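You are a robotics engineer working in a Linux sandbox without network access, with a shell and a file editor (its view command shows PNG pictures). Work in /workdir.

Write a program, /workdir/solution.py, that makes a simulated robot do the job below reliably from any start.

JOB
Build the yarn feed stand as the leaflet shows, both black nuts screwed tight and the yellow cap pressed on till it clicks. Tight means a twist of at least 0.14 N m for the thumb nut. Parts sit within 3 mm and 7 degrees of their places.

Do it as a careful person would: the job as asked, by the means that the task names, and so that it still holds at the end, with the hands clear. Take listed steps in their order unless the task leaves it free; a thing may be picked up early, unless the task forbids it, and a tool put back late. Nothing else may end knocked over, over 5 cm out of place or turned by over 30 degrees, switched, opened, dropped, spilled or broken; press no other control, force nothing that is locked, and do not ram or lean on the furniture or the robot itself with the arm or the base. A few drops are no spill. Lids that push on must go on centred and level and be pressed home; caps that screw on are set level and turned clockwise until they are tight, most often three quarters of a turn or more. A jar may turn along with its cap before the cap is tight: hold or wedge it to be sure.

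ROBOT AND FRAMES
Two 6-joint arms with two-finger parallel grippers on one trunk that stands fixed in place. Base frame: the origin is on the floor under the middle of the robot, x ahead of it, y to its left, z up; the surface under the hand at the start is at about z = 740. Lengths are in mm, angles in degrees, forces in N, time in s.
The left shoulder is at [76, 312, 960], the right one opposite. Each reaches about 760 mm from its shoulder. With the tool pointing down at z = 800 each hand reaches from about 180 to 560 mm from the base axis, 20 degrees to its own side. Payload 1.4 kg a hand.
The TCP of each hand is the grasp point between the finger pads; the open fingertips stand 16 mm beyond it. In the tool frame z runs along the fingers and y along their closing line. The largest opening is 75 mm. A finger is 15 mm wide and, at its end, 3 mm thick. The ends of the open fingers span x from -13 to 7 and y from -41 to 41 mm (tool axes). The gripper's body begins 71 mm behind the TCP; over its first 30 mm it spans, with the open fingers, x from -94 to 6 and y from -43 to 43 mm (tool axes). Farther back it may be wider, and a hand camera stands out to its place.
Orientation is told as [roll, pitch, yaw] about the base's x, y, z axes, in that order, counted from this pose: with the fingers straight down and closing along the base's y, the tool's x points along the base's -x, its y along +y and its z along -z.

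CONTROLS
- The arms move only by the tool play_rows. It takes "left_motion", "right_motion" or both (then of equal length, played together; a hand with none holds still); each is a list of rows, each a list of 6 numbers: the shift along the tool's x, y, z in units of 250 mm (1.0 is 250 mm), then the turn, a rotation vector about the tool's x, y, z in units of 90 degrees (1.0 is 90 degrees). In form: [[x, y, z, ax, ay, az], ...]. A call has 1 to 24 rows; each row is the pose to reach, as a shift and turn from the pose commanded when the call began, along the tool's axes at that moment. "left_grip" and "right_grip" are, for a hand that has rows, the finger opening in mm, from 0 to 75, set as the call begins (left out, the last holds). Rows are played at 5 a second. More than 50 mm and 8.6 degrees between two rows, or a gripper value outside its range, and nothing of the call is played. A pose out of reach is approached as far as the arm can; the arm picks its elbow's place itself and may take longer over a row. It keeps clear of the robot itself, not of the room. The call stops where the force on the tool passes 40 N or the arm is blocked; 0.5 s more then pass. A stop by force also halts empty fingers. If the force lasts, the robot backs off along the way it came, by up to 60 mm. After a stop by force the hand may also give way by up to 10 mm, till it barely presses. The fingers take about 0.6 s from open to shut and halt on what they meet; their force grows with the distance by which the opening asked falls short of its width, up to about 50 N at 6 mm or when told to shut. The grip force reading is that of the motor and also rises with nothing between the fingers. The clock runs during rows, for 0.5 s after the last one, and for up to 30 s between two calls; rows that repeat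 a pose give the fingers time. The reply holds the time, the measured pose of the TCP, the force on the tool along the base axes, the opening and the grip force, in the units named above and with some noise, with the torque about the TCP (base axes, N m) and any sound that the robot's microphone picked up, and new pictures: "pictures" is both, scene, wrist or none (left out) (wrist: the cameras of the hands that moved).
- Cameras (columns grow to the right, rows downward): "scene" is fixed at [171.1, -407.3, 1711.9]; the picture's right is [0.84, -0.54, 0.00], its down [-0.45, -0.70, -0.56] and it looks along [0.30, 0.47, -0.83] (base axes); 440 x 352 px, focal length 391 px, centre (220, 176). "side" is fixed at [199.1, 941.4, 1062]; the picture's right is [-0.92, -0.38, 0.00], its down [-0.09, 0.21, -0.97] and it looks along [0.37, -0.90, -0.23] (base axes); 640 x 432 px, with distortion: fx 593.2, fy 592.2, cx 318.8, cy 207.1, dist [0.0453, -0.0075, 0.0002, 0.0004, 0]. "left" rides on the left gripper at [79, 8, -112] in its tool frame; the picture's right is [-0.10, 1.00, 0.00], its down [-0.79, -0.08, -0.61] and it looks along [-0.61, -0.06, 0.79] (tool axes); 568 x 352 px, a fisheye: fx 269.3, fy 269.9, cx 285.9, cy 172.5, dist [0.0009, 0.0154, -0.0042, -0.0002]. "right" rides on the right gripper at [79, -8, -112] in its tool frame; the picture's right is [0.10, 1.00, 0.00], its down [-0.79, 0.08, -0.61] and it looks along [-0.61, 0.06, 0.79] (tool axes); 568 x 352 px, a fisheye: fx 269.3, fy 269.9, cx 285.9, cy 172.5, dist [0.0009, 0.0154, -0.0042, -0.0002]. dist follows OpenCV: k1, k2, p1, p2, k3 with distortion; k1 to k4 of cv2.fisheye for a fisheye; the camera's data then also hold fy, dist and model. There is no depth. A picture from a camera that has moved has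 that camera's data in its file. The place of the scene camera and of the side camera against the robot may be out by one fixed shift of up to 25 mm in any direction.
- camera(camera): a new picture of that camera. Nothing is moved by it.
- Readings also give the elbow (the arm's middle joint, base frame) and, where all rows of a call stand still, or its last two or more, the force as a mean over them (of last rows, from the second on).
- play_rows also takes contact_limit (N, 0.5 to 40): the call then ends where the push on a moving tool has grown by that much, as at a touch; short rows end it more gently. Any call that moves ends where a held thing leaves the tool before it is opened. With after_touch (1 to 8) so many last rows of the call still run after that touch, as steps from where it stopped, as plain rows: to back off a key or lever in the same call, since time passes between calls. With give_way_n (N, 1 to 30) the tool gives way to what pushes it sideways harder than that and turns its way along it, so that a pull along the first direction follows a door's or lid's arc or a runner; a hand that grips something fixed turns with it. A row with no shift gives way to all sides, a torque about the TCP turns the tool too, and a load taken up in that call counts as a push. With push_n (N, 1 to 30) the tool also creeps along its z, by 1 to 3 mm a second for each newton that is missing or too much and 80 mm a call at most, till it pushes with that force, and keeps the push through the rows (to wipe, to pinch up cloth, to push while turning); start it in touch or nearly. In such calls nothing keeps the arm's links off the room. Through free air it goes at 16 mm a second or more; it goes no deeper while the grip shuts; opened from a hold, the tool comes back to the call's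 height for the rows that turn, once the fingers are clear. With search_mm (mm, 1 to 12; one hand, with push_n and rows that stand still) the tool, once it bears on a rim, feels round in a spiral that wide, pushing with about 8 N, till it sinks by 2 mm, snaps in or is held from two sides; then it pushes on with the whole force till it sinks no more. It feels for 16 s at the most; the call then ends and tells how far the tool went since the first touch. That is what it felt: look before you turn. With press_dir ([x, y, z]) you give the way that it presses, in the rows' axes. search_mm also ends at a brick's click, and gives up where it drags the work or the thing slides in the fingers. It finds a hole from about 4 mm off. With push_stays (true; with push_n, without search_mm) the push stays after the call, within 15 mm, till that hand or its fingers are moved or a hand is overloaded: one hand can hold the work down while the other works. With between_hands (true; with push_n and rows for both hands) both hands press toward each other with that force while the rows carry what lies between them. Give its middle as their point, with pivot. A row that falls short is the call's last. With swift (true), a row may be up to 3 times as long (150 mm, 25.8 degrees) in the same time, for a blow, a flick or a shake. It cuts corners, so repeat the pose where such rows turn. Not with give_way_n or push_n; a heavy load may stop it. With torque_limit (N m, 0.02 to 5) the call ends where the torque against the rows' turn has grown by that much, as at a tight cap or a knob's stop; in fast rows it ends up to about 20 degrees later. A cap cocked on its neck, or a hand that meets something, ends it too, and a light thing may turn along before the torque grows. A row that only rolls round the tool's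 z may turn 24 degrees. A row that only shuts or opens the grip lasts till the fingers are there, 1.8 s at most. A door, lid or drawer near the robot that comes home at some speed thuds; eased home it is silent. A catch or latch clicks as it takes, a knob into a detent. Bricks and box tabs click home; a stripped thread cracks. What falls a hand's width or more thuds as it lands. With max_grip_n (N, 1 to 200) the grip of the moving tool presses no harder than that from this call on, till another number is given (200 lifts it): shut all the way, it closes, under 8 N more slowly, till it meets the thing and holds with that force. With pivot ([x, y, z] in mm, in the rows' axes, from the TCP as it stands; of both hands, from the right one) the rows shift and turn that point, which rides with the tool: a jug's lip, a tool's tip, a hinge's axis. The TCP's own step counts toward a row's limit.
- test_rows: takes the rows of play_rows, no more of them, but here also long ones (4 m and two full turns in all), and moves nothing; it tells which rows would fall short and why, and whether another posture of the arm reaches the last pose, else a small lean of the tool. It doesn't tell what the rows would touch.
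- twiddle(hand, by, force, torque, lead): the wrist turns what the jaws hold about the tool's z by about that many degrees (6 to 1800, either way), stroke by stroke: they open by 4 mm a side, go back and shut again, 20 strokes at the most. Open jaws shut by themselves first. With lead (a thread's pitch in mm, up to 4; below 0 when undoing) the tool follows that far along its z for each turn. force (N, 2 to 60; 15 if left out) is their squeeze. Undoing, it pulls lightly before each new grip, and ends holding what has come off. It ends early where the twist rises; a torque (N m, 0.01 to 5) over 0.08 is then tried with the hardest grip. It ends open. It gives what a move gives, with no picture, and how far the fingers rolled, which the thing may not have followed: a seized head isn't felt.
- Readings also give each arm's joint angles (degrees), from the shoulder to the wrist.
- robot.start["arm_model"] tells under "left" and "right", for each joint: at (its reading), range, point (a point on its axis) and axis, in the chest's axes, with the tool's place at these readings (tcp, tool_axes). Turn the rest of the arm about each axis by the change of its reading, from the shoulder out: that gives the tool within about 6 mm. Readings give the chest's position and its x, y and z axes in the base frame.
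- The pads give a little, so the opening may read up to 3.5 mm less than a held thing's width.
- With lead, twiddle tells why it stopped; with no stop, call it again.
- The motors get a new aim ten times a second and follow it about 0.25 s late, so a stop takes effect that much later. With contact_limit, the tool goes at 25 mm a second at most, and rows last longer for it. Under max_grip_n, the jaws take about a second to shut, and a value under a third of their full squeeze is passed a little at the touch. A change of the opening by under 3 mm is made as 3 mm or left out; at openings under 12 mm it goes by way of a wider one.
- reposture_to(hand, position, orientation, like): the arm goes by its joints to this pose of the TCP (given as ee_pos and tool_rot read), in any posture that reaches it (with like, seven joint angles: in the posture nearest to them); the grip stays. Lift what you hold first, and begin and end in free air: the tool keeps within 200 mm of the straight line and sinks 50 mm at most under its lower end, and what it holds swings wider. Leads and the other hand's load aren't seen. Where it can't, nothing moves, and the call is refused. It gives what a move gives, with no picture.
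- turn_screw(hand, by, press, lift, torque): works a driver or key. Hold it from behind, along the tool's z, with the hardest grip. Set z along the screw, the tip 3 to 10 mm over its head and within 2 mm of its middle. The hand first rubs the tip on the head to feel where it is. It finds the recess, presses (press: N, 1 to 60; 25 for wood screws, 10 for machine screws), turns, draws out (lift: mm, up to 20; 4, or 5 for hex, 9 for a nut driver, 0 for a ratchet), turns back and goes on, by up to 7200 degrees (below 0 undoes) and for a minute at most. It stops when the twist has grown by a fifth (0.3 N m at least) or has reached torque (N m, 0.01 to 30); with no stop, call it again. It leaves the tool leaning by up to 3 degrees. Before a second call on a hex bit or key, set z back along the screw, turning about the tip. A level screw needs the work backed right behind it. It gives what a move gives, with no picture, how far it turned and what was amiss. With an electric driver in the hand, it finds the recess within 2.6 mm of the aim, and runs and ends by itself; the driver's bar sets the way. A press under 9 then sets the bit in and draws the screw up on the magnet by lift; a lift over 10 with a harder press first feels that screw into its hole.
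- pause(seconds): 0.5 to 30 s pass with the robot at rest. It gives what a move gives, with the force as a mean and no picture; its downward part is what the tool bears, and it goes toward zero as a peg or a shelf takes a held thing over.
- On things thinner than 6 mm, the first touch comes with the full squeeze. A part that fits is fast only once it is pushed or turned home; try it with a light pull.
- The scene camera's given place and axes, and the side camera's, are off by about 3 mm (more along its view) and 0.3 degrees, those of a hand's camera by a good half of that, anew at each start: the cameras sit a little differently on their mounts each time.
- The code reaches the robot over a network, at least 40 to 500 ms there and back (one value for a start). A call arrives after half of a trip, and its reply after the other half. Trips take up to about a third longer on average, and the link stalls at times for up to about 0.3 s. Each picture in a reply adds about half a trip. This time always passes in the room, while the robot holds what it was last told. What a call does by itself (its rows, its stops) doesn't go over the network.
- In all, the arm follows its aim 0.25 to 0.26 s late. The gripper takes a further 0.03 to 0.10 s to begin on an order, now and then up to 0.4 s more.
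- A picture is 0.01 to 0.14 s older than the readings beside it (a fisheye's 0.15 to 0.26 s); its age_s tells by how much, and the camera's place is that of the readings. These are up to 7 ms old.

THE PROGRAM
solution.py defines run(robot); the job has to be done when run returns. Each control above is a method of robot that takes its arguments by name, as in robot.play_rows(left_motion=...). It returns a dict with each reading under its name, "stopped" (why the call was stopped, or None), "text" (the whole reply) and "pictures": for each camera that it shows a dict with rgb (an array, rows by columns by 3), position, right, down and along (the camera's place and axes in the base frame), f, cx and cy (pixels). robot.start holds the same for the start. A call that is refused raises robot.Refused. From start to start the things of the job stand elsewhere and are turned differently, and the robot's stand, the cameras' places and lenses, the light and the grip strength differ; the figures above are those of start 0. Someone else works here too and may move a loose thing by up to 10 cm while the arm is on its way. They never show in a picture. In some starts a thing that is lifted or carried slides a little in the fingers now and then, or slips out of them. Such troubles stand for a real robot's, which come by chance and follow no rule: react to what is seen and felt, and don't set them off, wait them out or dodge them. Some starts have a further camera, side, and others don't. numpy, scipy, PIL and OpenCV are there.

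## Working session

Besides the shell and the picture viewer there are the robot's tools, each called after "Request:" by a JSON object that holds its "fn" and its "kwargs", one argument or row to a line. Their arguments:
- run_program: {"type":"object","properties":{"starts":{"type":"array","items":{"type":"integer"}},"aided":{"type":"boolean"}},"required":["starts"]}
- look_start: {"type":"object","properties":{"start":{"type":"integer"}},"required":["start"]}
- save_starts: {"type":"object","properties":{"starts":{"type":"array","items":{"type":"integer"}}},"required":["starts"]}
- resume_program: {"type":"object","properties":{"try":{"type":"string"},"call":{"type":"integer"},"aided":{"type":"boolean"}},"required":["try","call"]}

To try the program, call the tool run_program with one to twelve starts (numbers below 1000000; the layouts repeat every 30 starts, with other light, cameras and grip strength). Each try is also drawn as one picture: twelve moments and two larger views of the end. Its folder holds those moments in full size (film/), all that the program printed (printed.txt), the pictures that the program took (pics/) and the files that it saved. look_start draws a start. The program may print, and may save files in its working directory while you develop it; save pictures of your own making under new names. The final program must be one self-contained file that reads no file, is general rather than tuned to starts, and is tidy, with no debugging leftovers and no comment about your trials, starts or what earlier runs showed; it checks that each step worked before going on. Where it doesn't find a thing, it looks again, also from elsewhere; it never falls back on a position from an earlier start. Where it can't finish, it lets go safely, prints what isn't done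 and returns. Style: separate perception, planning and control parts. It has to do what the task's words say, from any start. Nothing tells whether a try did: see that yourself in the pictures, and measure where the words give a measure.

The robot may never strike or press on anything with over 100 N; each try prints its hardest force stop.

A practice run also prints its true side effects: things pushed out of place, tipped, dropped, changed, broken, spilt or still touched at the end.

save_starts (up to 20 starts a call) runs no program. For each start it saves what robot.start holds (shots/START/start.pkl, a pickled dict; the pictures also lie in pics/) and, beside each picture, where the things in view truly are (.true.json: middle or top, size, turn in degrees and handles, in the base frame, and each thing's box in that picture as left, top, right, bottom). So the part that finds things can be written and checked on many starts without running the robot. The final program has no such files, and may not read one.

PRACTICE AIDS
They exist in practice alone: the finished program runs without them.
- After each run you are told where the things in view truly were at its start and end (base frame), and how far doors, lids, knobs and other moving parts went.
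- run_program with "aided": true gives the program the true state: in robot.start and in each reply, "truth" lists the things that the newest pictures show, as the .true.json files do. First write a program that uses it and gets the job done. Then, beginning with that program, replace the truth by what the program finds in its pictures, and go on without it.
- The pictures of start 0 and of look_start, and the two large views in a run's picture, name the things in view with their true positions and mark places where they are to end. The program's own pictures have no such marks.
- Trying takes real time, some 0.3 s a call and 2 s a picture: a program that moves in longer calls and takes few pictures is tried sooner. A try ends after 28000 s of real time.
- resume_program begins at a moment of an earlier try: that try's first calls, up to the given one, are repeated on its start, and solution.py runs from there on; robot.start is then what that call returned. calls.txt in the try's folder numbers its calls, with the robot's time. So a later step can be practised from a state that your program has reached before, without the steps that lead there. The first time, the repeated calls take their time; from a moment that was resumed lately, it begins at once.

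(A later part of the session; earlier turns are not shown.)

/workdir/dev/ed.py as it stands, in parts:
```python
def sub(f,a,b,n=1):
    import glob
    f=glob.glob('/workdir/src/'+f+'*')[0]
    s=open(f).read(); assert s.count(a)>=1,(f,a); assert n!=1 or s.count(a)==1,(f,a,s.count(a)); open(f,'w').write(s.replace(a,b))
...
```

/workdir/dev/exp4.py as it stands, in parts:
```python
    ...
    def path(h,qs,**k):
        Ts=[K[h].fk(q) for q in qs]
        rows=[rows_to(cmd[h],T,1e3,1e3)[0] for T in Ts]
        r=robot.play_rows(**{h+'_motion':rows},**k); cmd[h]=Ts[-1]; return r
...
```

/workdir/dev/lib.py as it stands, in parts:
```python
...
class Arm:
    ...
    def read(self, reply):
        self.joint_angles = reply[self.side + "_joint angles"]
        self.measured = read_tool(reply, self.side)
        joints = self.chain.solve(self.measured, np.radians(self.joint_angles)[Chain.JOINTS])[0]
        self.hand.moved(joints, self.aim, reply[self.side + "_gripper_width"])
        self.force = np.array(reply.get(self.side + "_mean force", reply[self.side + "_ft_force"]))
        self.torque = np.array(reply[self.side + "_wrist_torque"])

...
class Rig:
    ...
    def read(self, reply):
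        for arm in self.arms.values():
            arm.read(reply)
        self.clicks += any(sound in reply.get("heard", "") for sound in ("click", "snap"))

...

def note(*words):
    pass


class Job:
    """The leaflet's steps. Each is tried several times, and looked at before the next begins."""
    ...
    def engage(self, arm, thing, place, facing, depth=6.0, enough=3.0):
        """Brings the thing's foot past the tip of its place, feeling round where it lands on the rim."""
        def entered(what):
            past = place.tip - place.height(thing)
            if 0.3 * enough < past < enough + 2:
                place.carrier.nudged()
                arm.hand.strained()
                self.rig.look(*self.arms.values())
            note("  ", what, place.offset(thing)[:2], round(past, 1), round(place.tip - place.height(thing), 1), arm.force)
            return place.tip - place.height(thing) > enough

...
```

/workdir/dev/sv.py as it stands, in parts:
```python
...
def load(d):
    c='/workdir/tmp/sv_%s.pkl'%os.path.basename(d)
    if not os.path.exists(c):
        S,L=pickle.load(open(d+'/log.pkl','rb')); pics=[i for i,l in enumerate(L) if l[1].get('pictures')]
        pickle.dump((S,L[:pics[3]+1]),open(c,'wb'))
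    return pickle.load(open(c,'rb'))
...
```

```bash
cd /workdir && sed -n 331,620p src/f_job.py
```

```text
            if 0.3 * enough < past < enough + 2:
                place.carrier.nudged()
                arm.hand.strained()
                self.rig.look(*self.arms.values())
            note("  ", what, place.offset(thing)[:2], round(past, 1), round(place.tip - place.height(thing), 1), arm.force)
            return place.tip - place.height(thing) > enough

        for attempt in range(1, 13):
            self.bring(arm, thing, place.frame(place.tip - depth) @ facing, learn=False)
            if entered("land"):
                return
            for widest in (2.0, 2.6):
                arm.rub(thing.pose[:3, 3], place.frame(0)[:3, 3], 1.5, widest)
                if entered("rub"):
                    return
            self.bring(arm, thing, place.frame(place.tip + 6) @ facing)
            if attempt % 2 == 0:
                self.watch(arm, place.frame(place.tip)[:3, 3])
            self.look_at_held(arm, thing, place.carrier)
        raise BadGrip(f"the {thing.kind} does not go on")

    def lower(self, arm, thing, place, facing):
        """Takes the thing down its axis until it rests or goes no farther."""
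        stride = 12
        for _ in range(6):
            height = place.offset(thing)[2]
            goal = place.frame(place.rest + max(height - stride, -2.5)) @ facing
            arm.glide(goal @ invert(thing.pose) @ arm.hand.pose, pace=6)
            note("   lower", place.offset(thing), arm.force)
            if place.offset(thing)[2] > max(4, height - stride + 6):
                arm.rub(thing.pose[:3, 3], place.frame(0)[:3, 3], 2.5, 2.0)
                note("   rub", place.offset(thing), arm.force)
            if place.offset(thing)[2] < 3 or place.offset(thing)[2] > height - 6:
                return
            stride = 28

    def lodge(self, thing, place, height):
        """From now on the thing belongs to its place, and is expected at this height on its axis."""
        yaw = yaw_of(invert(place.frame(0)) @ thing.pose) if thing.kind == "guide bar" else 0.0
        thing.put(place.carrier, upright([*place.at, height], wrap(yaw, np.pi)),
                  spread((0.4, 0.4, 1.0), (DEG, DEG, 2 * DEG * (thing.kind == "guide bar"))))
        thing.place, thing.seated = place, False

    def check_on(self, arm, thing, place, leeway):
        """Makes sure by sight that the held thing is on its axis and may be let go."""
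        arm.ease()
        arm.hand.strained()
        self.look_at_held(arm, thing, place.carrier)
        note("check on", place.offset(thing))
        if np.linalg.norm(place.offset(thing)) > leeway:
            raise Trouble(f"the {thing.kind} has not gone on")

    def let_go(self, arm, opening):
        arm.ease()
        arm.grip(opening)
        arm.hand.strained()

    def confirm(self, arm, thing, place, leeway=3.0):
        """Makes sure by sight that the thing sits in its place."""
        for _ in range(4):
            seen = self.rig.look(*self.arms.values()).get(thing)
            note("confirm", seen, place.offset(thing), round(lean_of(thing.pose) / DEG, 1))
            if seen and np.linalg.norm(place.offset(thing)) < leeway and lean_of(thing.pose) < 7 * DEG:
                thing.seated = True
                return
            target = apply(thing.pose, thing.shape.centre)
            self.retire(self.rig.other(arm))
            self.view(arm, target)
            self.watch(arm, target)
        thing.lose()
        raise Trouble(f"the {thing.kind} does not sit on the {place.name}")

    def drop_on(self, thing, place):
        """Fits a part that slides home by its own weight."""
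        arm, handling = self.nearest_arm(thing.pose[:3, 3]), handling_of(thing)
        if thing.place is not place:
            arm = self.fetch(thing, place)
            facing = arm.plan.facing(thing, handling, place)
            self.present(arm, thing, place, facing)
            self.engage(arm, thing, place, facing)
            self.lower(arm, thing, place, facing)
            self.lodge(thing, place, place.rest)
            self.let_go(arm, handling.opening)
            arm.back_off(30)
        self.confirm(arm, thing, place)

    # ---------------------------------------------------------------- the nuts

    def screw_on(self, nut, place):
        arm, handling = self.arms[place.side], handling_of(nut)
        if nut.place is place:
            self.confirm(arm, nut, place, leeway=9)
        else:
            arm = self.fetch(nut, place)
            self.start_thread(arm, nut, place, handling)
        self.run_down(arm, nut, place, handling)
        arm.back_off(30)
        self.confirm(arm, nut, place)

    def start_thread(self, arm, nut, place, handling):
        grip, start, end = arm.plan.stroke(place.frame(place.mouth), [invert(nut.pose) @ arm.hand.pose], handling.opening)
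        facing = upright([0, 0, 0], (start + 2 * end) / 3 if start - end < 90 * DEG else (start + end) / 2 + 20 * DEG)
        self.present(arm, nut, place, facing)
        self.engage(arm, nut, place, facing, depth=4.5, enough=1.5)
        self.retire(self.rig.other(arm))
        height, grip = place.height(nut), invert(nut.pose) @ arm.hand.pose
        self.lodge(nut, place, height)
        arm.check(arm.orbit(place.frame(height - 4), grip, end + wrap(yaw_of(facing) - end), end, 8 * DEG))
        self.let_go(arm, handling.opening)

    def run_down(self, arm, nut, place, handling):
        """Turns the nut stroke by stroke until it is tight."""
        grip, start, end = arm.plan.stroke(place.frame(place.rest), handling.grips, handling.opening)
        note("stroke", round(np.arccos(-grip[2, 2]) / DEG), round((start - end) / DEG))
        height, turned, unseen = place.height(nut), 0.0, 2 * np.pi
        if np.linalg.norm((arm.hand.pose - nut.pose)[:3, 3]) > 20:
            self.retire(self.rig.other(arm))
            goal = arm.reach(place.frame(height) @ upright([0, 0, 0], start) @ grip)
            arm.travel(goal - 2.5 * arm.run_in(goal), opening=handling.opening)
            self.rig.look(arm)
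            arm.settle(arm.reach(place.frame(height) @ upright([0, 0, 0], start) @ grip))
        while turned < 10 * 2 * np.pi:
            self.regrip(arm, place.frame(height), grip, start)
            if unseen > 1.9 * np.pi:
                nut.loosen(spread((0.2, 0.2, 1.5), 0))
                if self.rig.look(arm).get(nut):
                    height, unseen = place.height(nut), 0.0
                note("  nut at", round(height, 2), unseen)
            self.pinch(arm, handling, 30)
            resists = self.turn(arm, place.frame(height - 1), grip, start, end, height < place.rest + 2)
            arm.grip(handling.opening)
            turned, unseen = turned + start - end, unseen + start - end
            height -= THREAD_PITCH * (start - end) / (2 * np.pi)
            due, height = height < place.rest - 0.5, max(height, place.rest)
            self.lodge(nut, place, height)
            if resists or due:
                self.regrip(arm, place.frame(height), grip, (start + end) / 2 + 15 * DEG)
                if self.tighten(arm, place.frame(height), handling):
                    return
        raise Trouble("the nut does not get tight")

    def regrip(self, arm, axis, grip, yaw):
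        """Takes the open fingers back round the nut."""
        now = invert(axis) @ arm.hand.pose
        start = yaw + wrap(np.arctan2(-now[0, 1], now[1, 1]) - yaw + 80 * DEG) - 80 * DEG
        goal = axis @ upright([0, 0, 0], yaw) @ grip
        off = untwist(invert(axis @ upright([0, 0, 0], start) @ grip) @ arm.hand.pose)
        if np.linalg.norm(off[:3]) > 5 or np.linalg.norm(off[3:]) > 4 * DEG:
            arm.glide(axis @ upright([0, 0, 4], start) @ grip)
        arm.check(arm.orbit(axis @ shift(z=1), grip, start, yaw, 14 * DEG))
        for _ in range(3):
            note("  back", (invert(goal) @ arm.hand.pose)[:3, 3])
            if np.linalg.norm((invert(goal) @ arm.hand.pose)[:3, 3]) < 3.2:
                return
            arm.settle(arm.reach(goal))

    def pinch(self, arm, handling, squeeze):
        arm.grip(0, max_grip_n=squeeze)
        if abs(arm.hand.opening - handling.width + 1) > 4:
            arm.grip(handling.opening)
            raise Trouble("the fingers have shut on nothing")

    def turn(self, arm, axis, grip, start, end, wary):
        """One stroke; a wary one goes in short stages and ends where the nut resists. Tells whether it did."""
        for a, b in pairwise(np.linspace(start, end, 5 if wary else 2)):
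            stopped = arm.orbit(axis, grip, a, b)
            astray = (invert(axis @ upright([0, 0, 0], b) @ grip) @ arm.hand.pose)[:3, 3]
            note("  turned", round(b / DEG), arm.torque[2], astray, arm.hand.opening)
            if stopped or (wary and (arm.torque[2] > self.RESISTING or np.linalg.norm(astray) > 6)):
                return True
        return False

    def tighten(self, arm, axis, handling):
        """Twists with the hardest grip, a little more at a time so that the thread is safe. Tells if it holds."""
        self.pinch(arm, handling, 200)
        joints, grip, twists = arm.hand.joints, invert(axis) @ arm.hand.pose, []
        for ahead in np.arange(1.2, 9, 0.5) * DEG:
            goal = arm.plan.solve(axis @ upright([0, 0, 0], -ahead) @ grip, joints, arm.hand.slack)[0]
            arm.check(arm.play([arm.leading(joints, goal)] * 3))
            twists.append(arm.torque[2])
            if len(twists) > 1 and min(twists[-2:]) > self.TIGHT or len(twists) > 5 and max(twists) < self.RESISTING:
                break
        note("  tighten", np.array(twists))
        arm.grip(handling.opening)
        return np.median(twists[-3:]) > self.TIGHT - 0.03

    # ---------------------------------------------------------------- the bar and the cap

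    def pass_on(self, giver, bar, place):
        """The other hand takes the bar by its faces, the only way in which it can reach the mast's top."""
        taker = self.rig.other(giver)
        frame, grip = taker.plan.meeting(giver.plan, bar, BAR_BY_FACES, place)
        note("meeting", frame[:3, 3], round(yaw_of(frame) / DEG), untwist(grip))
        self.retire(taker)
        giver.travel(self.holding(giver, bar, frame))
        taker.travel(taker.reach(bar.pose @ grip @ shift(z=-55)), opening=60)
        self.look_at_held(giver, bar)
        for back in (25, 0, 0, 0):
            taker.steer(bar.pose @ grip @ shift(z=-back))
            self.rig.look(*self.arms.values())
            miss = untwist(invert(bar.pose @ grip) @ taker.hand.pose)
            note("  reach", miss[:3], miss[3:] / DEG)
            if np.linalg.norm(miss[:3]) < 3.5:
                break
        taker.grip(0, max_grip_n=BAR_BY_FACES.squeeze)
        note("  shut", taker.hand.opening)
        if abs(taker.hand.opening - BAR_BY_FACES.width) > 4:
            taker.grip(60)
            taker.back_off(45)
            raise Trouble("the second hand did not get the bar")
        giver.grip(44)
        bar.pass_to(taker.hand)
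        giver.back_off(40)
        taker.hand.strained()
        bar.loosen(spread((2, 2, 2), 2 * DEG))
        self.look_at_held(taker, bar)
        return taker

    def lay_on(self, bar, place):
        arm = self.nearest_arm(bar.pose[:3, 3])
        if bar.place is not place:
            arm = self.fetch(bar)
            if arm.hand.opening > BAR_BY_FACES.width + 5:
                arm = self.pass_on(arm, bar, place)
            facing = arm.plan.facing(bar, BAR_BY_FACES, place)
            self.present(arm, bar, place, facing)
            self.engage(arm, bar, place, facing)
            self.find_tenon(arm, bar, place, facing)
            self.lower(arm, bar, place, facing)
            self.check_on(arm, bar, place, leeway=6)
            self.lodge(bar, place, place.rest)
            self.let_go(arm, BAR_BY_FACES.opening)
            arm.back_off(45)
        self.confirm(arm, bar, place)

    def find_tenon(self, arm, bar, place, facing):
        """With the pin through the bar's hole, feels round until the hole drops over the tenon."""
        for attempt in range(12):
            arm.glide(place.frame(place.mouth - 4) @ facing @ invert(bar.pose) @ arm.hand.pose, pace=4)
            note("   tenon", place.offset(bar)[:2], round(place.mouth - place.height(bar), 1), arm.force)
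            if place.height(bar) > place.mouth - 3:
                arm.rub(bar.pose[:3, 3], place.frame(0)[:3, 3], 1.5, (2.0, 2.6, 3.2)[attempt % 3])
                note("   rub", place.offset(bar)[:2], round(place.mouth - place.height(bar), 1), arm.force)
            if place.height(bar) < place.mouth - 3:
                return
            if attempt % 3 == 2:
                self.look_at_held(arm, bar, place.carrier)
        raise Trouble("the bar does not go over the tenon")

    def press_on(self, cap, place):
        arm, handling, clicks = self.arms[place.side], handling_of(cap), self.rig.clicks
        if cap.place is place:
            self.confirm(arm, cap, place, leeway=5)
            grip, cost = arm.plan.grasp(cap, handling)
            self.retire(self.rig.other(arm))
            self.approach(arm, cap, handling, grip)
        else:
            arm = self.fetch(cap, place)
            facing = arm.plan.facing(cap, handling, place)
            self.present(arm, cap, place, facing)
            self.engage(arm, cap, place, facing)
        point = cap.pose[:3, 3]
        self.pinch(arm, handling, 200)
        for force in range(4, 33, 2):
            stopped = arm.play(arm.plan.steps([arm.aim, arm.bearing_down(point, [0, 0, -force])], 8, 3 * DEG))
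            note("  press", force, arm.force, arm.torque)
            if self.rig.clicks > clicks or stopped:
                break
        if self.rig.clicks == clicks and cap.held_by():
            self.check_on(arm, cap, place, leeway=4)
        self.lodge(cap, place, place.rest)
        self.let_go(arm, handling.opening)
        arm.back_off(30)
        self.confirm(arm, cap, place)
        if self.rig.clicks == clicks:
            raise Trouble("the cap has not clicked")


def run(robot):
    job = Job(robot)
    try:
        job.build()
    except Trouble as trouble:
        print(f"Giving up: {trouble}.")
        for kind, _, place, _ in job.steps:
            print(f"Not done: {kind} on the {place.name}.")
    job.leave()
```

```bash
cd /workdir && cat dev/build.py && cat dev/harness.py && cat dev/exp12.py && cat dev/ed.py && ls dev
```

```text
"""build.py [dev file | RUN:CALL ...] : concatenates src/*.py (+ dev extras, + a checkpoint) into solution.py"""
import glob,sys,zlib,base64
src=''.join(open(f).read() for f in sorted(glob.glob('/workdir/src/*.py')))
open('/workdir/dev/lib.py','w').write(src)
if len(sys.argv)>1 and sys.argv[1]=='lib': sys.exit()
for f in sys.argv[1:]:
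    if ':' in f:
        r,n=f.split(':'); d=sorted(glob.glob('/workdir/runs/'+r+'*'))[-1]
        src+='\nCKPT=%r\n'%base64.b64encode(zlib.compress(open(d+'/ck_%s.pkl'%n,'rb').read()))
    else: src+='\n\n'+open('/workdir/dev/'+f).read()
open('/workdir/solution.py','w').write(src)
import pickle,time,os,traceback,io,zlib,base64
np.set_printoptions(precision=2,suppress=True,linewidth=200)
CUR=[None]; RIG=[None]; TRACE={}; _NF=[]
def note(*w):
    if not _NF: _NF.append(open('notes.txt','w'))
    print('[%d %.0f]'%(CUR[0].n,CUR[0].t),*w,file=_NF[0],flush=True)
class Logged:
    def __init__(s,robot): s.r=robot; s.start=robot.start; s.log=[]; s.Refused=robot.Refused; s.n=0; s.t=0; s.first=0
    def __getattr__(s,name):
        if name.startswith('__') or name=='r': raise AttributeError(name)
        def f(**k):
            r=getattr(s.r,name)(**k); s.n=getattr(s.r,'at',None) if REPLAY else s.n+1; s.log.append((name,k,r)); s.t=r.get('time_s',s.t)
            RANDOM.bit_generator.state=np.random.default_rng(s.n).bit_generator.state
            if r.get('stopped'): note('STOPPED',r['stopped'][:70])
            if r.get('heard'): note('HEARD',r['heard'])
            for l in r['text'].split('\n'):
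                if 'out of reach' in l: note('SHORT',l)
            return r
        return f
    def save(s): pickle.dump((s.start,s.log),open('log.pkl','wb')); open('first.txt','w').write(str(s.first))
REPLAY=False
def run(robot):
    robot=Logged(robot); CUR[0]=robot
    try: experiment(robot)
    except Exception: print(traceback.format_exc()[-600:]); note('CRASH',traceback.format_exc())
    if not REPLAY: robot.save()
_read=Rig.read
def _rd(self,reply): _read(self,reply); RIG[0]=self
Rig.read=_rd
_lose=Thing.lose
def _ls(self): note('LOST',self.kind,self.pose[:3,3].round()); _lose(self)
Thing.lose=_ls
_disc=World.discover
def _dc(self,thing,view,*a,**k):
    r=_disc(self,thing,view,*a,**k)
    if r and CUR[0].n>12: note('FOUND',thing.kind,thing.pose[:3,3].round())
    return r
World.discover=_dc
_rem=World.rematch
def _rm(self,thing,match):
    b=thing.pose; r=_rem(self,thing,match)
    if r: note('shifted',match.view.hand.side,thing.kind,(untwist(invert(b)@thing.pose)*[1,1,1,57,57,57]).round(1),'%.2f %.0f'%(match.edge_share,match.surprise))
    return r
World.rematch=_rm
class _Pk(pickle.Pickler):
    def persistent_id(s,o):
        if isinstance(o,type) and globals().get(o.__name__) is o: return ('c',o.__name__)
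        if isinstance(o,Logged): return ('r',0)
        if isinstance(o,Shape): return ('s',[k for k,v in SHAPES.items() if v is o][0])
class _Un(pickle.Unpickler):
    def persistent_load(s,p): return globals()[p[1]] if p[0]=='c' else CUR[0] if p[0]=='r' else SHAPES[p[1]]
def checkpoint(job,name=''):
    if not REPLAY: _Pk(open('ck_%d.pkl'%CUR[0].n,'wb')).dump((CUR[0].n,job,RANDOM.bit_generator.state))
    note('checkpoint',name)
CKPT=None
def restore():
    n,job,RANDOM.bit_generator.state=_Un(io.BytesIO(zlib.decompress(base64.b64decode(CKPT)))).load(); CUR[0].n=CUR[0].first=n; return job
if 'Job' in globals():
    _eng=Job.engage
    def _en(self,arm,thing,*a,**k):
        if thing.kind in('guide bar','cap'): checkpoint(self,thing.kind+' held')
        return _eng(self,arm,thing,*a,**k)
    Job.engage=_en
STEPS=range(15)
_co=Job.carry_out
def _carry(self,kind,side,place,fit): checkpoint(self,kind+' '+side); return _co(self,kind,side,place,fit)
Job.carry_out=_carry
_init=Trouble.__init__
def _ti(self,*a): note('TROUBLE',*a); _init(self,*a)
Trouble.__init__=_ti
def experiment(robot):
    if CKPT: j=restore()
    else:
        j=Job(robot); j.survey(); j.steps=[j.steps[i] for i in STEPS]
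    try:
        while j.steps:
            j.carry_out(*j.steps[0]); j.steps.pop(0)
        note('DONE')
    except Trouble as t: print('GAVE UP',t)
    j.leave()
def sub(f,a,b,n=1):
    import glob
    f=glob.glob('/workdir/src/'+f+'*')[0]
    s=open(f).read(); assert s.count(a)>=1,(f,a); assert n!=1 or s.count(a)==1,(f,a,s.count(a)); open(f,'w').write(s.replace(a,b))
def cut(f,a,b,new):
    """replace from the start of a up to (not including) b"""
    import glob
    f=glob.glob('/workdir/src/'+f+'*')[0]
    s=open(f).read(); assert s.count(a)==1,(f,a,s.count(a)); i=s.index(a); j=s.index(b,i+1) if b else len(s); open(f,'w').write(s[:i]+new+s[j:])
bb.py
build.py
crop.py
devtools.py
ed.py
exp1.py
exp10.py
exp11.py
exp12.py
exp13.py
exp2.py
exp3.py
exp4.py
exp5.py
exp6.py
exp7.py
exp8.py
exp9.py
far.py
harness.py
jl.py
kin.py
lib.py
mock.py
mont.py
ov.py
pv.py
rel.py
replay.py
st.py
sv.py
svim.py
tr.py
vis0.py
```

```bash
cd /workdir && grep -n -B12 -A6 "TROUB" runs/024_start126/notes.txt | cut -c1-220 | head -170
```

```text
7-[22 48]   shut True 32.7 [ 2.89  0.62 15.55]
8-[26 58] held tension disc True True [ 3.07  0.05 16.34] 32.7 1.68
9-[28 63] held tension disc True True [ 2.16 -0.01 17.88] 32.7 0.33
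10-[29 67]    land [2.03 0.43] 6.0 6.0 [-0.8  1.8  0.2]
11-[30 69]    lower [ 0.28  0.06 33.57] [ 2.96 -1.95  7.43]
12-[31 74]    rub [ 0.58 -0.4  33.58] [-1.9  0.4  3.6]
13-[35 80] confirm True [-0.04 -0.03 -0.03] 0.1
14-[35 80] checkpoint tension disc right
15-[35 80] taker [np.float64(0.2)]
16-[35 80] plan right tension disc 20
17-[40 93] take tension disc [3.28 0.61 2.89]
18-[42 97] LOST tension disc [ 399. -277.  748.]
19:[42 97] TROUBLE the tension disc is not where it was
20-[46 104] search ['tension disc'] [ 398.9  -276.82  740.  ]
21-[48 107] FOUND tension disc [ 398. -277.  748.]
22-[48 107] verify tension disc [ 398.46 -276.86  747.6 ]
23-[50 110] taker [np.float64(0.2)]
24-[50 110] plan right tension disc 20
25-[54 119] take tension disc [0.23 1.07 0.75]
--
260-[473 1114]   shut True 52.8 [ 3.69  0.1  16.25]
261-[478 1125] held cone seat True True [ 3.45  0.06 17.2 ] 52.8 0.5
262-[480 1130] held cone seat True True [ 3.42  0.03 17.56] 52.8 0.3
263-[482 1135]    land [0.64 0.4 ] 4.9 4.7 [-2.07 -0.88  0.08]
264-[483 1138]    lower [-0.28 -0.16 47.35] [-3.12 -1.75  0.02]
265-[484 1140]    lower [-0.12 -0.67 19.2 ] [0.62 0.05 1.18]
266-[485 1142]    lower [ 0.41 -0.73 -0.44] [-1.36  0.03  3.25]
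267-[489 1148] confirm True [ 0.26 -0.13  0.13] 0.4
268-[489 1148] checkpoint red cone right
269-[489 1148] taker [np.float64(1.8)]
270-[489 1148] plan right red cone 65
271-[495 1164] take red cone [-4.4  -1.67 -8.53]
272:[495 1164] TROUBLE a pose is out of the right arm's reach
273-[499 1170] taker [np.float64(2.1)]
274-[499 1170] plan right red cone 65
275-[503 1178] take red cone [-7.44 -1.   -8.25]
276:[503 1178] TROUBLE a pose is out of the right arm's reach
277-[507 1185] STOPPED stopped in row 8 (right hand): the arm was blocked; the commanded pose
278:[509 1186] TROUBLE the right arm did not finish a move: stopped in row 8 (right hand): the arm was blocked; the commanded pose is now the measured one
279-[511 1189] taker [np.float64(2.0)]
280-[511 1189] plan right red cone 65
281-[515 1197] take red cone [  6.84   0.16 -10.65]
282:[515 1197] TROUBLE a pose is out of the right arm's reach
283-[519 1204] STOPPED stopped in row 8 (right hand): the arm was blocked; the commanded pose
284:[521 1205] TROUBLE the right arm did not finish a move: stopped in row 8 (right hand): the arm was blocked; the commanded pose is now the measured one
285-[523 1208] taker [np.float64(2.2)]
286-[523 1208] plan right red cone 65
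287-[527 1216] take red cone [ -6.38   0.05 -12.41]
288:[527 1216] TROUBLE a pose is out of the right arm's reach
289-[529 1219] taker [np.float64(4.6)]
290-[529 1219] plan right red cone 70
291-[533 1227] take red cone [ 0.46 -1.54  0.29]
292-[535 1231]   shut True 41.9 [58.09 -0.01 23.33]
293-[542 1247] held red cone True True [57.9   0.05 23.91] 41.9 0.57
294-[544 1252] held red cone True True [58.26 -0.02 23.06] 41.9 0.35
```

```bash
cd /workdir && cat > dev/build.py <<'EOF'
"""build.py [dev file | RUN:CALL ...] : concatenates src/*.py (+ dev extras, + a checkpoint) into solution.py"""
import glob,sys,zlib,base64,re
src=''.join(open(f).read() for f in sorted(glob.glob('/workdir/src/*.py')))
open('/workdir/dev/lib.py','w').write(src)
if len(sys.argv)>1 and sys.argv[1]=='lib': sys.exit()
if len(sys.argv)==1:
    src=src.replace('def note(*words):\n    pass\n\n\n','')
    src=re.sub(r'^ *note\(.*\n','',src,flags=re.M)
    assert 'note(' not in src
    compile(src,'solution.py','exec')
for f in sys.argv[1:]:
    if ':' in f:
        r,n=f.split(':'); d=sorted(glob.glob('/workdir/runs/'+r+'*'))[-1]
        src+='\nCKPT=%r\n'%base64.b64encode(zlib.compress(open(d+'/ck_%s.pkl'%n,'rb').read()))
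    else: src+='\n\n'+open('/workdir/dev/'+f).read()
open('/workdir/solution.py','w').write(src)
EOF
python3 - <<'EOF'
import sys; sys.path.insert(0,'dev')
from ed import *
sub('f','def entered(what):','def entered():')
sub('f','note("  ", what, place','note("   entered?", place')
sub('f','entered("land")','entered()')
sub('f','entered("rub")','entered()')
EOF
grep -n -B8 -A4 "TROUB" runs/024_start129/notes.txt | cut -c1-200 | head -90; grep -n -B8 -A4 "TROUB" runs/024_start141/notes.txt | cut -c1-200 | tail -40
```

```text
232-[430 1090] taker [np.float64(0.5)]
233-[430 1090] plan right red cone 50
234-[435 1105] take red cone [ 5.03 -3.25 -0.71]
235-[437 1110] take red cone [-0.37 -1.93 -0.44]
236-[439 1114] take red cone [ 2.27 -1.25 -0.39]
237-[441 1119] take red cone [-1.93 -1.56 -0.61]
238-[443 1123]   shut True 42.0 [49.47  0.5  43.02]
239-[445 1128] STOPPED stopped in row 5 (right hand): the arm was blocked; the commanded pose
240:[447 1130] TROUBLE the right arm did not finish a move: stopped in row 5 (right hand): the arm was blocked; the commanded pose is now the measured one
241-[453 1144] held red cone True True [50.64  1.17 41.8 ] 41.6 0.53
242-[455 1150] held red cone True True [51.16  1.2  41.78] 41.6 0.41
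243-[456 1154]    land [ 1.4  -0.35] 10.3 10.3 [ 1.   0.5 -0.2]
244-[457 1156]    lower [ 1.38 -0.81 28.31] [1.13 1.49 0.54]
--
261-[489 1230] taker [np.float64(2.0)]
262-[489 1230] plan right mast 60
263-[495 1249] take mast [ 1.88 -0.87  0.64]
264-[497 1254] take mast [ 0.29 -2.89 -0.6 ]
265-[499 1259] take mast [ 1.97 -2.4  -0.1 ]
266-[501 1264] take mast [-2.34 -3.55  0.14]
267-[503 1266]   shut True 17.5 [107.56   1.36  59.16]
268-[505 1270] STOPPED stopped in row 4 (right hand): the arm was blocked; the commanded pose
269:[507 1272] TROUBLE the right arm did not finish a move: stopped in row 4 (right hand): the arm was blocked; the commanded pose is now the measured one
270-[511 1279] STOPPED stopped in row 5 (right hand): the arm was blocked; the commanded pose
271:[513 1281] TROUBLE the right arm did not finish a move: stopped in row 5 (right hand): the arm was blocked; the commanded pose is now the measured one
272-[524 1303] shifted left block [ 5.9 33.2 -0.   0.   0.   0.5] 0.26 16
273-[524 1303] held mast True True [106.6    0.94  60.25] 17.5 0.66
274-[526 1308] held mast True True [108.48   0.45  61.66] 17.5 0.44
275-[527 1313]    land [0.13 2.95] -0.2 -0.2 [-1.4 -1.7  0.5]
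--
279-[532 1333]    land [0.84 0.54] 12.5 12.5 [ 0.8  0.  -0.7]
280-[533 1335]    lower [-0.5  -0.21  4.09] [0.29 0.56 0.59]
281-[534 1337]    lower [-0.81 -0.25 -0.44] [0.12 0.41 2.17]
282-[538 1343] confirm True [ 0.11 -0.16  0.13] 0.2
283-[538 1343] checkpoint guide bar left
284-[538 1343] taker [np.float64(0.3)]
285-[538 1343] plan left guide bar 4
286-[543 1360] LOST guide bar [482. 406. 740.]
287:[543 1360] TROUBLE the guide bar is not where it was
288-[547 1367] search ['guide bar'] [481.91 406.29 740.  ]
289-[549 1371] FOUND guide bar [458. 313. 740.]
290-[549 1371] taker [np.float64(0.5)]
291-[549 1371] plan left guide bar 4
251-[453 1249]    lower [-1.87 -0.28 16.9 ] [ 0.4  -0.48  1.48]
252-[454 1251]    lower [ 0.29  0.24 -0.02] [-1.16  0.82  3.22]
253-[458 1257] confirm True [0.24 0.34 0.19] 0.2
254-[458 1257] checkpoint cone seat right
255-[458 1257] taker [np.float64(0.3)]
256-[458 1257] plan right cone seat 35
257-[461 1265] LOST cone seat [626. -75. 740.]
258-[461 1265] FOUND cone seat [629.   5. 740.]
259:[461 1265] TROUBLE the cone seat is not where it was
260-[463 1269] verify cone seat [628.81   4.51 739.98]
261-[466 1278] taker [np.float64(1.3)]
262-[466 1278] plan left cone seat 40
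263-[470 1288] take cone seat [-2.19 -3.58 -0.64]
--
301-[546 1485]    lower [-0.58 -1.19  3.4 ] [ 0.57 -0.06  1.03]
302-[547 1487]    lower [ 0.11 -1.49 -0.35] [0.13 0.3  2.24]
303-[551 1493] shifted right base [-1.6  0.7 -0.1  0.   0.  -0.1] 0.61 5
304-[551 1493] confirm True [ 0.2  -0.25 -0.61] 0.3
305-[551 1493] checkpoint mast right
306-[551 1493] taker [np.float64(4.5)]
307-[551 1493] plan right mast 80
308-[555 1510] LOST mast [729. -98. 746.]
309:[555 1510] TROUBLE the mast is not where it was
310-[559 1517] search ['mast'] [729.31 -98.43 740.  ]
311-[561 1522] search ['mast'] [670. -80. 740.]
312-[563 1526] taker [np.float64(4.2)]
313-[563 1526] plan right mast 75
```

```bash
cd /workdir && cat tmp/p2.py; sed -n 1,60p dev/ov.py; cat dev/replay.py
```

```text
_rd0=Rig.read
def _r(self,rep):
    _rd0(self,rep); a=self.arms['right']
    print(CUR[0].r.n,'pos',a.measured[:3,3].round(1),'est',a.hand.pose[:3,3].round(1),'q',(a.hand.joints/DEG).round(1),'read',np.array(a.joint_angles)[Chain.JOINTS],'aim',(a.aim/DEG).round(1),a.force)
Rig.read=_r
"""ov.py RUN FROMCK CALL[:side][@x,y,w] ... : replays run from checkpoint and draws the model after each of these calls -> tmp/m.png"""
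import sys,glob,pickle,os,time,io
os.environ['OMP_NUM_THREADS']=os.environ['OPENBLAS_NUM_THREADS']='1'
import numpy as np,cv2
d=sorted(glob.glob('/workdir/runs/'+sys.argv[1]+'*'))[-1]
S,LOG=pickle.load(open(d+'/log.pkl','rb'))
G={}; os.makedirs('/tmp/rp',exist_ok=True); os.chdir('/tmp/rp')
exec(compile(open(os.environ.get('SOL',d+'/solution.py')).read(),'solution.py','exec'),G)
ck=int(sys.argv[2]); first=int(open(d+'/first.txt').read()) if os.path.exists(d+'/first.txt') else 0; G['REPLAY']=True
want=[]
for a in sys.argv[3:]:
    a,_,c=a.partition('@'); n,_,s=a.partition(':'); want.append((int(n),s,[int(v) for v in c.split(',')] if c else None))
class End(BaseException): pass
class Fake:
    class Refused(Exception): pass
    start=S; n=at=max(ck,first)
    def __getattr__(s,name):
        def f(**k):
            while k.get('pictures') and s.n-first<len(LOG) and not LOG[s.n-first][1].get('pictures'): s.n+=1
            if s.n>=max(w[0] for w in want) or s.n-first>=len(LOG): raise End
            if k.get('pictures') or not LOG[s.n-first][1].get('pictures'): s.n+=1
            s.at=s.n; return LOG[s.n-first-1][2]
        return f
if ck:
    import zlib,base64
    G['CKPT']=base64.b64encode(zlib.compress(open(d+'/ck_%d.pkl'%ck,'rb').read()))
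ims=[]; fake=Fake()
W=G['World']; sv=W.survey; acc=W.accept
def accept(self,thing,m):
    b=thing.pose; acc(self,thing,m)
    if any(w[0]==fake.n for w in want): print(fake.n,m.view.hand.side,thing.kind,'share %.2f %.2f len %d sur %.0f'%(m.edge_share,m.colour_share,m.length,getattr(m,'surprise',0)),'moved',(G['untwist'](G['invert'](b)@thing.pose)*[1,1,1,57,57,57]).round(1))
W.accept=accept
def survey(self,views):
    r=sv(self,views)
    for view,(n,s,c) in [(v,w) for w in want for v in views]:
        if n==fake.n and s in('',view.hand.side[0]):
            im=(np.clip(view.rgb/1.9,0,1)**.8*255).astype(np.uint8)[...,::-1]
            x,y,w=c or (284,176,568); h=w*352//568; sc=640/w
            x,y=567-x,351-y
            M=np.array([[-sc,0,320+sc*x],[0,-sc,198+sc*y]]); big=cv2.warpAffine(im,M,(640,396),flags=cv2.INTER_CUBIC)
            for t in self.things:
                if t.known:
                    cam=view.hand.camera; fr=G['invert'](cam)@t.pose
                    others=[(G['invert'](p)@cam,so) for p,so in self.solids([t])+[q for h_ in self.hands.values() for q in h_.solids()]]
                    m=G['Match'](view,t.shape,fr,None,others)
                    for p in view.project(G['apply'](fr,m.edges[:,:3])):
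                        cv2.circle(big,tuple((M@np.r_[p,1]*8).astype(int)),6,{True:(0,255,255),False:(0,0,255),None:(255,0,255)}[r.get(t)],-1,cv2.LINE_AA,3)
            cv2.putText(big,'%d %s'%(n,view.hand.side),(5,18),0,.6,(0,255,255),2); ims.append(big)
    return r
W.survey=survey
G.update(S0=S,L0=LOG,ck0=ck,first0=first)
if os.environ.get('PRE'): exec(os.environ['PRE'],G)
try: G['run'](fake)
except End: pass
cols=2
while len(ims)%cols: ims.append(ims[0]*0)
if ims: cv2.imwrite('/workdir/tmp/m.png',np.vstack([np.hstack(ims[i:i+cols]) for i in range(0,len(ims),cols)]))
if os.environ.get('POST'): G['LOG']=LOG; exec(os.environ['POST'],G)
"""replay.py RUN [code to run at the end]: runs solution.py against a run's logged replies"""
import sys,glob,pickle,os,time
os.environ['OMP_NUM_THREADS']=os.environ['OPENBLAS_NUM_THREADS']='1'
d=sorted(glob.glob('/workdir/runs/'+sys.argv[1]+'*'))[-1]
S,LOG=pickle.load(open(d+'/log.pkl','rb'))
class End(BaseException): pass
class Fake:
    class Refused(Exception): pass
    start=S; n=0; stop=int(os.environ.get('STOP',len(LOG)))
    def __getattr__(s,name):
        def f(**k):
            if s.n>=s.stop: raise End
            r=LOG[s.n][2]; s.n+=1; return r
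        return f
os.makedirs('/tmp/rp',exist_ok=True); os.chdir('/tmp/rp')
G={}; exec(compile(open(os.environ.get('SOL','/workdir/solution.py')).read(),'solution.py','exec'),G)
if os.environ.get('PRE'): exec(os.environ['PRE'],G)
t=time.time()
try: G['run'](Fake())
except End: print('log ended',round(time.time()-t),'s')
if len(sys.argv)>2: G['LOG']=LOG; exec(sys.argv[2],G)
```

```bash
cd /workdir && cat > tmp/q.py <<'EOF'
import pickle,sys,glob,numpy as np
np.set_printoptions(precision=1,suppress=True,linewidth=200)
d=sorted(glob.glob('/workdir/runs/'+sys.argv[1]+'*'))[-1]
S,L=pickle.load(open(d+'/log.pkl','rb'))
side=sys.argv[4] if len(sys.argv)>4 else 'right'
for n in range(int(sys.argv[2]),int(sys.argv[3])+1):
    name,k,r=L[n-1]
    m=k.get(side+'_motion')
    print(n,name,len(m) if m else None,(np.array(m[-1])*[250,250,250,90,90,90]) if m else '', 'pos',r[side+'_ee_pos'],'rot',r[side+'_tool_rot'],'q',np.array(r[side+'_joint angles'])[[0,1,3,4,5,6]],'F',r[side+'_ft_force'],(r['stopped'] or '')[:50])
EOF
python3 tmp/q.py 024_start129 432 450; echo; python3 tmp/q.py 024_start129 493 516; echo;  python3 tmp/q.py 024_start126 493 512
```

```text
432 play_rows 22 [ -39.6 -286.6  -33.9   25.2  -23.7   15.2] pos [690.1, -222.8, 888.7] rot [-15.7, -59.7, 20.3] q [ 8.9 47.2 78.8 -6.8 95.8 -5.8] F [-3.8, -0.1, 0.9] 
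433 play_rows 2 [0. 0. 0. 0. 0. 0.] pos [690.2, -222.8, 888.7] rot [-15.7, -59.7, 20.3] q [ 8.9 47.3 78.8 -6.8 95.8 -5.8] F [-5.0, -0.6, 1.1] 
434 play_rows 13 [39.9  5.2 30.1 -3.8  1.7  4.3] pos [693.7, -224.0, 828.5] rot [-5.0, -57.2, 12.5] q [ 7.2 55.  76.3 -8.6 90.6 -2.9] F [-2.8, 0.2, 1.1] 
435 play_rows 2 [0. 0. 0. 0. 0. 0.] pos [693.8, -224.0, 828.6] rot [-5.0, -57.2, 12.5] q [ 7.2 55.  76.3 -8.6 90.6 -2.9] F [-2.3, -0.1, 0.1] 
436 play_rows 14 [-1.3 -0.8 -0.1 -0.  -0.1 -0. ] pos [696.9, -222.7, 832.6] rot [-5.1, -57.7, 12.4] q [ 7.3 55.  75.5 -8.4 90.8 -2.7] F [-3.7, -0.3, 0.5] 
437 play_rows 2 [0. 0. 0. 0. 0. 0.] pos [697.0, -222.7, 832.7] rot [-5.1, -57.8, 12.4] q [ 7.3 55.1 75.5 -8.4 90.8 -2.7] F [-2.6, 0.0, 1.2] 
438 play_rows 14 [ 0.1  0.8  0.1 -0.  -0.  -0. ] pos [695.6, -222.1, 830.5] rot [-4.9, -57.4, 12.4] q [ 7.3 55.1 75.7 -8.3 90.5 -2.8] F [-2.5, -0.7, -0.3] 
439 play_rows 2 [0. 0. 0. 0. 0. 0.] pos [695.7, -222.2, 830.6] rot [-4.9, -57.4, 12.4] q [ 7.3 55.1 75.6 -8.3 90.5 -2.8] F [-2.2, -0.1, 0.1] 
440 play_rows 14 [-0.4 -0.4  0.2  0.1 -0.  -0. ] pos [698.0, -222.4, 834.0] rot [-5.4, -57.9, 12.8] q [ 7.4 55.  75.4 -8.5 90.8 -2.9] F [-3.4, -0.4, 0.3] 
441 play_rows 2 [0. 0. 0. 0. 0. 0.] pos [698.0, -222.5, 834.1] rot [-5.4, -57.9, 12.8] q [ 7.4 55.  75.4 -8.5 90.8 -2.9] F [-2.5, 0.5, -0.2] 
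442 play_rows 2 [0. 0. 0. 0. 0. 0.] pos [698.2, -222.2, 834.2] rot [-5.2, -58.0, 12.7] q [ 7.3 55.  75.3 -8.5 90.7 -2.8] F [-3.2, 0.0, 0.4] 
443 play_rows 2 [0. 0. 0. 0. 0. 0.] pos [698.2, -222.2, 834.2] rot [-5.2, -58.0, 12.7] q [ 7.3 55.  75.3 -8.5 90.7 -2.8] F [-2.8, -0.2, 0.4] 
444 play_rows 6 [-36.8  -0.6 -19.5   0.1  -1.4  -0.3] pos [693.3, -222.3, 840.1] rot [-5.1, -56.2, 12.6] q [ 7.4 53.9 74.6 -4.9 90.8 -2.9] F [-0.1, -0.1, -3.3] 
445 play_rows 5 [-20.6  -0.5  -4.   -0.1  -3.    0. ] pos [696.2, -221.1, 851.4] rot [-5.2, -57.3, 12.7] q [ 7.5 53.1 74.2 -4.8 90.8 -2.8] F [0.9, 0.4, -1.3] stopped in row 5 (right hand): the arm was blocked
446 reposture_to None  pos [696.1, -221.1, 851.1] rot [-5.2, -57.3, 12.7] q [ 7.5 53.1 74.3 -4.8 90.8 -2.8] F [1.0, 1.0, -0.6] 
447 reposture_to None  pos [696.4, -221.0, 851.1] rot [-5.2, -57.3, 12.7] q [ 7.5 53.2 74.2 -4.8 90.8 -2.8] F [1.2, -0.5, 0.4] 
448 play_rows None  pos [696.3, -221.0, 850.9] rot [-5.2, -57.3, 12.7] q [ 7.5 53.2 74.3 -4.8 90.8 -2.8] F [1.0, 1.0, 0.1] 
449 play_rows 3 [ 0.1  0.1  0.3  0.  -0.  -0. ] pos [696.2, -221.0, 850.8] rot [-5.2, -57.2, 12.7] q [ 7.5 53.2 74.3 -4.8 90.8 -2.8] F [0.7, 0.3, -0.6] 
450 play_rows 24 [-137.6  417.1 -241.1  -33.5  -15.6  -19.2] pos [503.5, 184.8, 1068.2] rot [-13.8, -69.1, 60.1] q [48.6 42.3 52.9 15.1 93.  -4.1] F [-3.9, -4.0, -2.7] 

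493 play_rows 2 [0. 0. 0. 0. 0. 0.] pos [707.9, -48.2, 952.8] rot [-24.2, -68.4, 51.5] q [ 20.8  54.1  58.8  -3.3  85.4 -10.8] F [-3.1, -0.8, 0.7] 
494 play_rows 13 [35.9  4.5 17.6 -3.6  1.   4. ] pos [710.4, -47.5, 897.7] rot [-10.6, -66.7, 40.7] q [19.7 60.3 57.  -4.1 81.3 -8.3] F [-0.6, 0.9, 0.5] 
495 play_rows 2 [0. 0. 0. 0. 0. 0.] pos [710.4, -47.6, 897.7] rot [-10.6, -66.7, 40.7] q [19.7 60.3 57.  -4.1 81.3 -8.3] F [-0.3, -0.2, 0.9] 
496 play_rows 14 [-0.4 -1.7 -0.2  0.1 -0.  -0. ] pos [711.1, -49.1, 899.9] rot [-10.5, -67.0, 40.5] q [19.5 60.  57.2 -4.4 81.  -8.2] F [-1.9, 0.1, 0.3] 
497 play_rows 2 [0. 0. 0. 0. 0. 0.] pos [711.2, -49.1, 899.9] rot [-10.5, -67.0, 40.5] q [19.5 60.  57.2 -4.4 81.  -8.2] F [-2.1, -1.0, 0.4] 
498 play_rows 14 [-0.6  0.3  0.2  0.   0.  -0. ] pos [710.7, -48.7, 898.1] rot [-10.0, -66.7, 39.9] q [19.5 60.2 57.  -4.  81.2 -8. ] F [-1.7, -0.5, 0.3] 
499 play_rows 2 [0. 0. 0. 0. 0. 0.] pos [710.8, -48.7, 898.1] rot [-10.0, -66.7, 39.9] q [19.5 60.2 56.9 -4.  81.2 -8. ] F [-2.9, -1.0, 0.0] 
500 play_rows 14 [-0.1  0.3  0.2 -0.   0.  -0. ] pos [713.3, -48.7, 901.7] rot [-10.9, -67.2, 40.9] q [19.4 60.4 56.2 -4.  81.  -8.3] F [-0.3, -0.3, 0.2] 
501 play_rows 2 [0. 0. 0. 0. 0. 0.] pos [713.3, -48.8, 901.6] rot [-10.8, -67.2, 40.9] q [19.4 60.4 56.2 -4.  81.  -8.2] F [-0.1, 0.0, 0.1] 
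502 play_rows 2 [0. 0. 0. 0. 0. 0.] pos [713.1, -48.2, 901.6] rot [-10.5, -67.2, 40.6] q [19.5 60.4 56.3 -4.  80.9 -8.1] F [-0.6, -0.2, 0.8] 
503 play_rows 2 [0. 0. 0. 0. 0. 0.] pos [713.1, -48.2, 901.6] rot [-10.5, -67.2, 40.6] q [19.5 60.4 56.3 -4.  80.9 -8.1] F [0.2, 0.3, 0.4] 
504 play_rows 5 [-34.2  -2.5 -12.4   0.2  -1.4  -0.3] pos [708.7, -49.3, 904.4] rot [-9.1, -65.6, 39.4] q [19.5 59.8 55.3 -0.7 81.  -8.2] F [-2.4, -0.8, -2.4] 
505 play_rows 4 [-17.2  -2.1  -0.7   0.6  -2.6  -0.6] pos [709.9, -48.5, 907.0] rot [-9.1, -65.7, 39.4] q [19.5 60.  54.4 -0.1 81.  -8.1] F [1.8, 0.2, -1.2] stopped in row 4 (right hand): the arm was blocked
506 reposture_to None  pos [709.7, -48.6, 906.5] rot [-9.0, -65.6, 39.3] q [19.5 60.  54.4  0.  81.  -8.1] F [2.2, 0.5, -0.1] 
507 reposture_to None  pos [709.1, -48.1, 905.6] rot [-8.8, -65.5, 39.2] q [19.5 60.  54.6  0.  81.  -8.1] F [-0.3, 0.7, -0.6] 
508 play_rows None  pos [709.1, -48.2, 905.5] rot [-8.8, -65.4, 39.1] q [19.5 60.  54.6  0.  81.  -8.1] F [0.0, -0.5, -0.2] 
509 play_rows 3 [ 1.   0.7  0.1 -0.   0.2  0.1] pos [709.1, -47.7, 905.3] rot [-8.8, -65.4, 39.2] q [19.6 60.1 54.5  0.  81.  -8.1] F [1.5, 0.3, -0.9] 
510 play_rows 7 [-37.   -2.1 -15.9   0.1  -1.2  -0.2] pos [703.7, -48.8, 912.2] rot [-7.3, -63.4, 37.8] q [19.7 59.3 52.7  4.8 81.  -8.1] F [-1.0, -0.1, -3.2] 
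511 play_rows 5 [-20.7  -3.3  -2.1   0.3  -3.1  -0.6] pos [705.1, -49.3, 913.9] rot [-7.2, -63.5, 37.7] q [19.6 59.5 51.9  5.2 81.  -8.1] F [2.0, 0.0, -0.4] stopped in row 5 (right hand): the arm was blocked
512 reposture_to None  pos [704.9, -49.4, 913.4] rot [-7.1, -63.4, 37.7] q [19.6 59.5 51.9  5.3 81.  -8.1] F [2.1, -0.9, -0.1] 
513 reposture_to None  pos [704.0, -49.4, 912.2] rot [-6.9, -63.2, 37.5] q [19.6 59.5 52.1  5.3 81.  -8.1] F [-1.4, 0.0, -1.7] 
514 play_rows None  pos [704.0, -49.4, 912.1] rot [-6.9, -63.2, 37.5] q [19.6 59.5 52.1  5.3 81.  -8.1] F [-0.5, 0.0, 0.1] 
515 play_rows 3 [ 1.5  0.5 -0.1 -0.   0.2  0.1] pos [704.1, -49.4, 912.0] rot [-6.9, -63.2, 37.5] q [19.6 59.6 52.   5.4 81.  -8.1] F [-0.5, 0.0, -0.5] 
516 play_rows 7 [-35.4  -2.1 -17.5   0.2  -1.2  -0.2] pos [699.8, -50.8, 922.3] rot [-6.0, -61.8, 36.7] q [19.6 58.7 50.2  9.5 81.  -8.1] F [-1.9, -0.3, -2.5] 

493 play_rows 2 [0. 0. 0. 0. 0. 0.] pos [766.7, -218.6, 833.1] rot [-4.0, -61.1, 6.5] q [ 7.7 74.4 39.2  5.3 95.1  0.6] F [-0.1, -0.2, 1.1] 
494 play_rows 13 [20.8  1.  23.4 -3.4 -0.9  3.4] pos [773.1, -216.9, 793.4] rot [4.8, -61.1, 0.5] q [ 6.6 81.7 33.5  3.6 90.5  3. ] F [-3.1, -0.6, 1.1] 
495 play_rows 2 [0. 0. 0. 0. 0. 0.] pos [772.1, -217.1, 791.5] rot [4.8, -60.9, 0.5] q [ 6.6 81.7 33.7  3.6 90.5  3. ] F [-4.4, -1.0, 0.6] 
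496 play_rows None  pos [772.2, -217.2, 791.5] rot [4.8, -60.9, 0.5] q [ 6.6 81.7 33.7  3.6 90.5  3. ] F [-5.0, -0.2, 1.5] 
497 play_rows 3 [-7.7  0.8 -4.9 -0.1 -0.5 -0.4] pos [770.0, -216.9, 791.9] rot [4.7, -60.9, 0.6] q [ 6.6 80.5 36.3  2.2 90.6  2.9] F [-3.6, -0.2, 0.4] 
498 play_rows 2 [0. 0. 0. 0. 0. 0.] pos [770.2, -216.9, 792.0] rot [4.7, -60.9, 0.6] q [ 6.6 80.6 36.1  2.3 90.6  2.9] F [-3.7, 0.8, 0.1] 
499 play_rows 8 [ -6.2   0.  -51.2  -0.1  -1.3  -0.1] pos [715.0, -223.5, 786.5] rot [4.0, -57.7, 1.2] q [  6.6  64.6  68.  -10.4  90.6   2.9] F [-1.4, 0.5, -1.6] 
500 play_rows 14 [-7.7  1.2 35.3  3.4  2.8 -3.1] pos [767.4, -217.9, 830.3] rot [-3.8, -60.5, 6.6] q [ 7.7 75.7 36.7  7.1 94.7  0.5] F [0.7, -0.6, 2.9] 
501 play_rows 2 [0. 0. 0. 0. 0. 0.] pos [767.4, -218.0, 830.1] rot [-3.8, -60.5, 6.6] q [ 7.7 75.7 36.8  7.1 94.7  0.5] F [-0.1, 0.8, 0.8] 
502 play_rows 13 [21.2  0.5 22.6 -3.3 -1.   3.4] pos [777.2, -216.0, 794.5] rot [4.3, -61.4, 0.9] q [ 6.7 84.1 28.5  5.8 90.8  2.8] F [1.5, 0.5, 0.5] 
503 play_rows 2 [0. 0. 0. 0. 0. 0.] pos [777.1, -216.0, 794.3] rot [4.3, -61.4, 0.9] q [ 6.7 84.1 28.6  5.8 90.8  2.8] F [1.8, 0.0, 0.5] 
504 play_rows None  pos [777.0, -216.1, 794.0] rot [4.3, -61.4, 0.9] q [ 6.7 84.2 28.6  5.8 90.8  2.8] F [2.3, 0.2, 0.1] 
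505 play_rows 3 [-11.4   1.6  -3.    0.   -1.   -0.5] pos [775.8, -216.0, 794.2] rot [4.3, -61.4, 1.0] q [ 6.7 83.3 30.4  4.8 90.8  2.7] F [0.6, -0.1, -0.5] 
506 play_rows 2 [0. 0. 0. 0. 0. 0.] pos [777.2, -215.9, 794.4] rot [4.3, -61.4, 1.0] q [ 6.7 84.3 28.4  5.9 90.8  2.7] F [3.2, 0.9, 0.9] 
507 play_rows 8 [ -7.3  -0.4 -49.3  -0.2  -1.3  -0.1] pos [732.4, -220.3, 825.5] rot [4.6, -63.2, 0.7] q [  6.8  62.7  66.5 -12.5  90.8   2.7] F [-5.3, -0.1, 0.5] stopped in row 8 (right hand): the arm was blocked
508 reposture_to None  pos [731.9, -220.2, 824.6] rot [4.6, -63.1, 0.7] q [  6.8  62.7  66.7 -12.5  90.8   2.7] F [-3.7, -0.4, 0.0] 
509 reposture_to None  pos [725.2, -221.2, 814.6] rot [4.3, -61.7, 1.0] q [  6.8  62.5  68.4 -12.7  90.8   2.7] F [-4.4, -0.4, -0.5] 
510 play_rows None  pos [728.4, -220.8, 819.8] rot [4.5, -62.4, 0.8] q [  6.8  62.5  67.7 -12.7  90.8   2.7] F [-3.6, -0.2, -0.3] 
511 play_rows 3 [ 5.9 -0.5 -1.   0.   0.7  0. ] pos [728.0, -220.9, 819.8] rot [4.5, -62.4, 0.9] q [  6.8  62.4  67.8 -12.8  90.8   2.7] F [0.0, -0.4, 0.2] 
512 play_rows 12 [-10.5   0.2  36.    3.3   3.   -3. ] pos [766.1, -216.9, 823.7] rot [-3.5, -59.9, 6.3] q [ 7.8 76.3 36.6  7.2 94.8  0.7] F [1.9, 0.5, 0.8] 
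```

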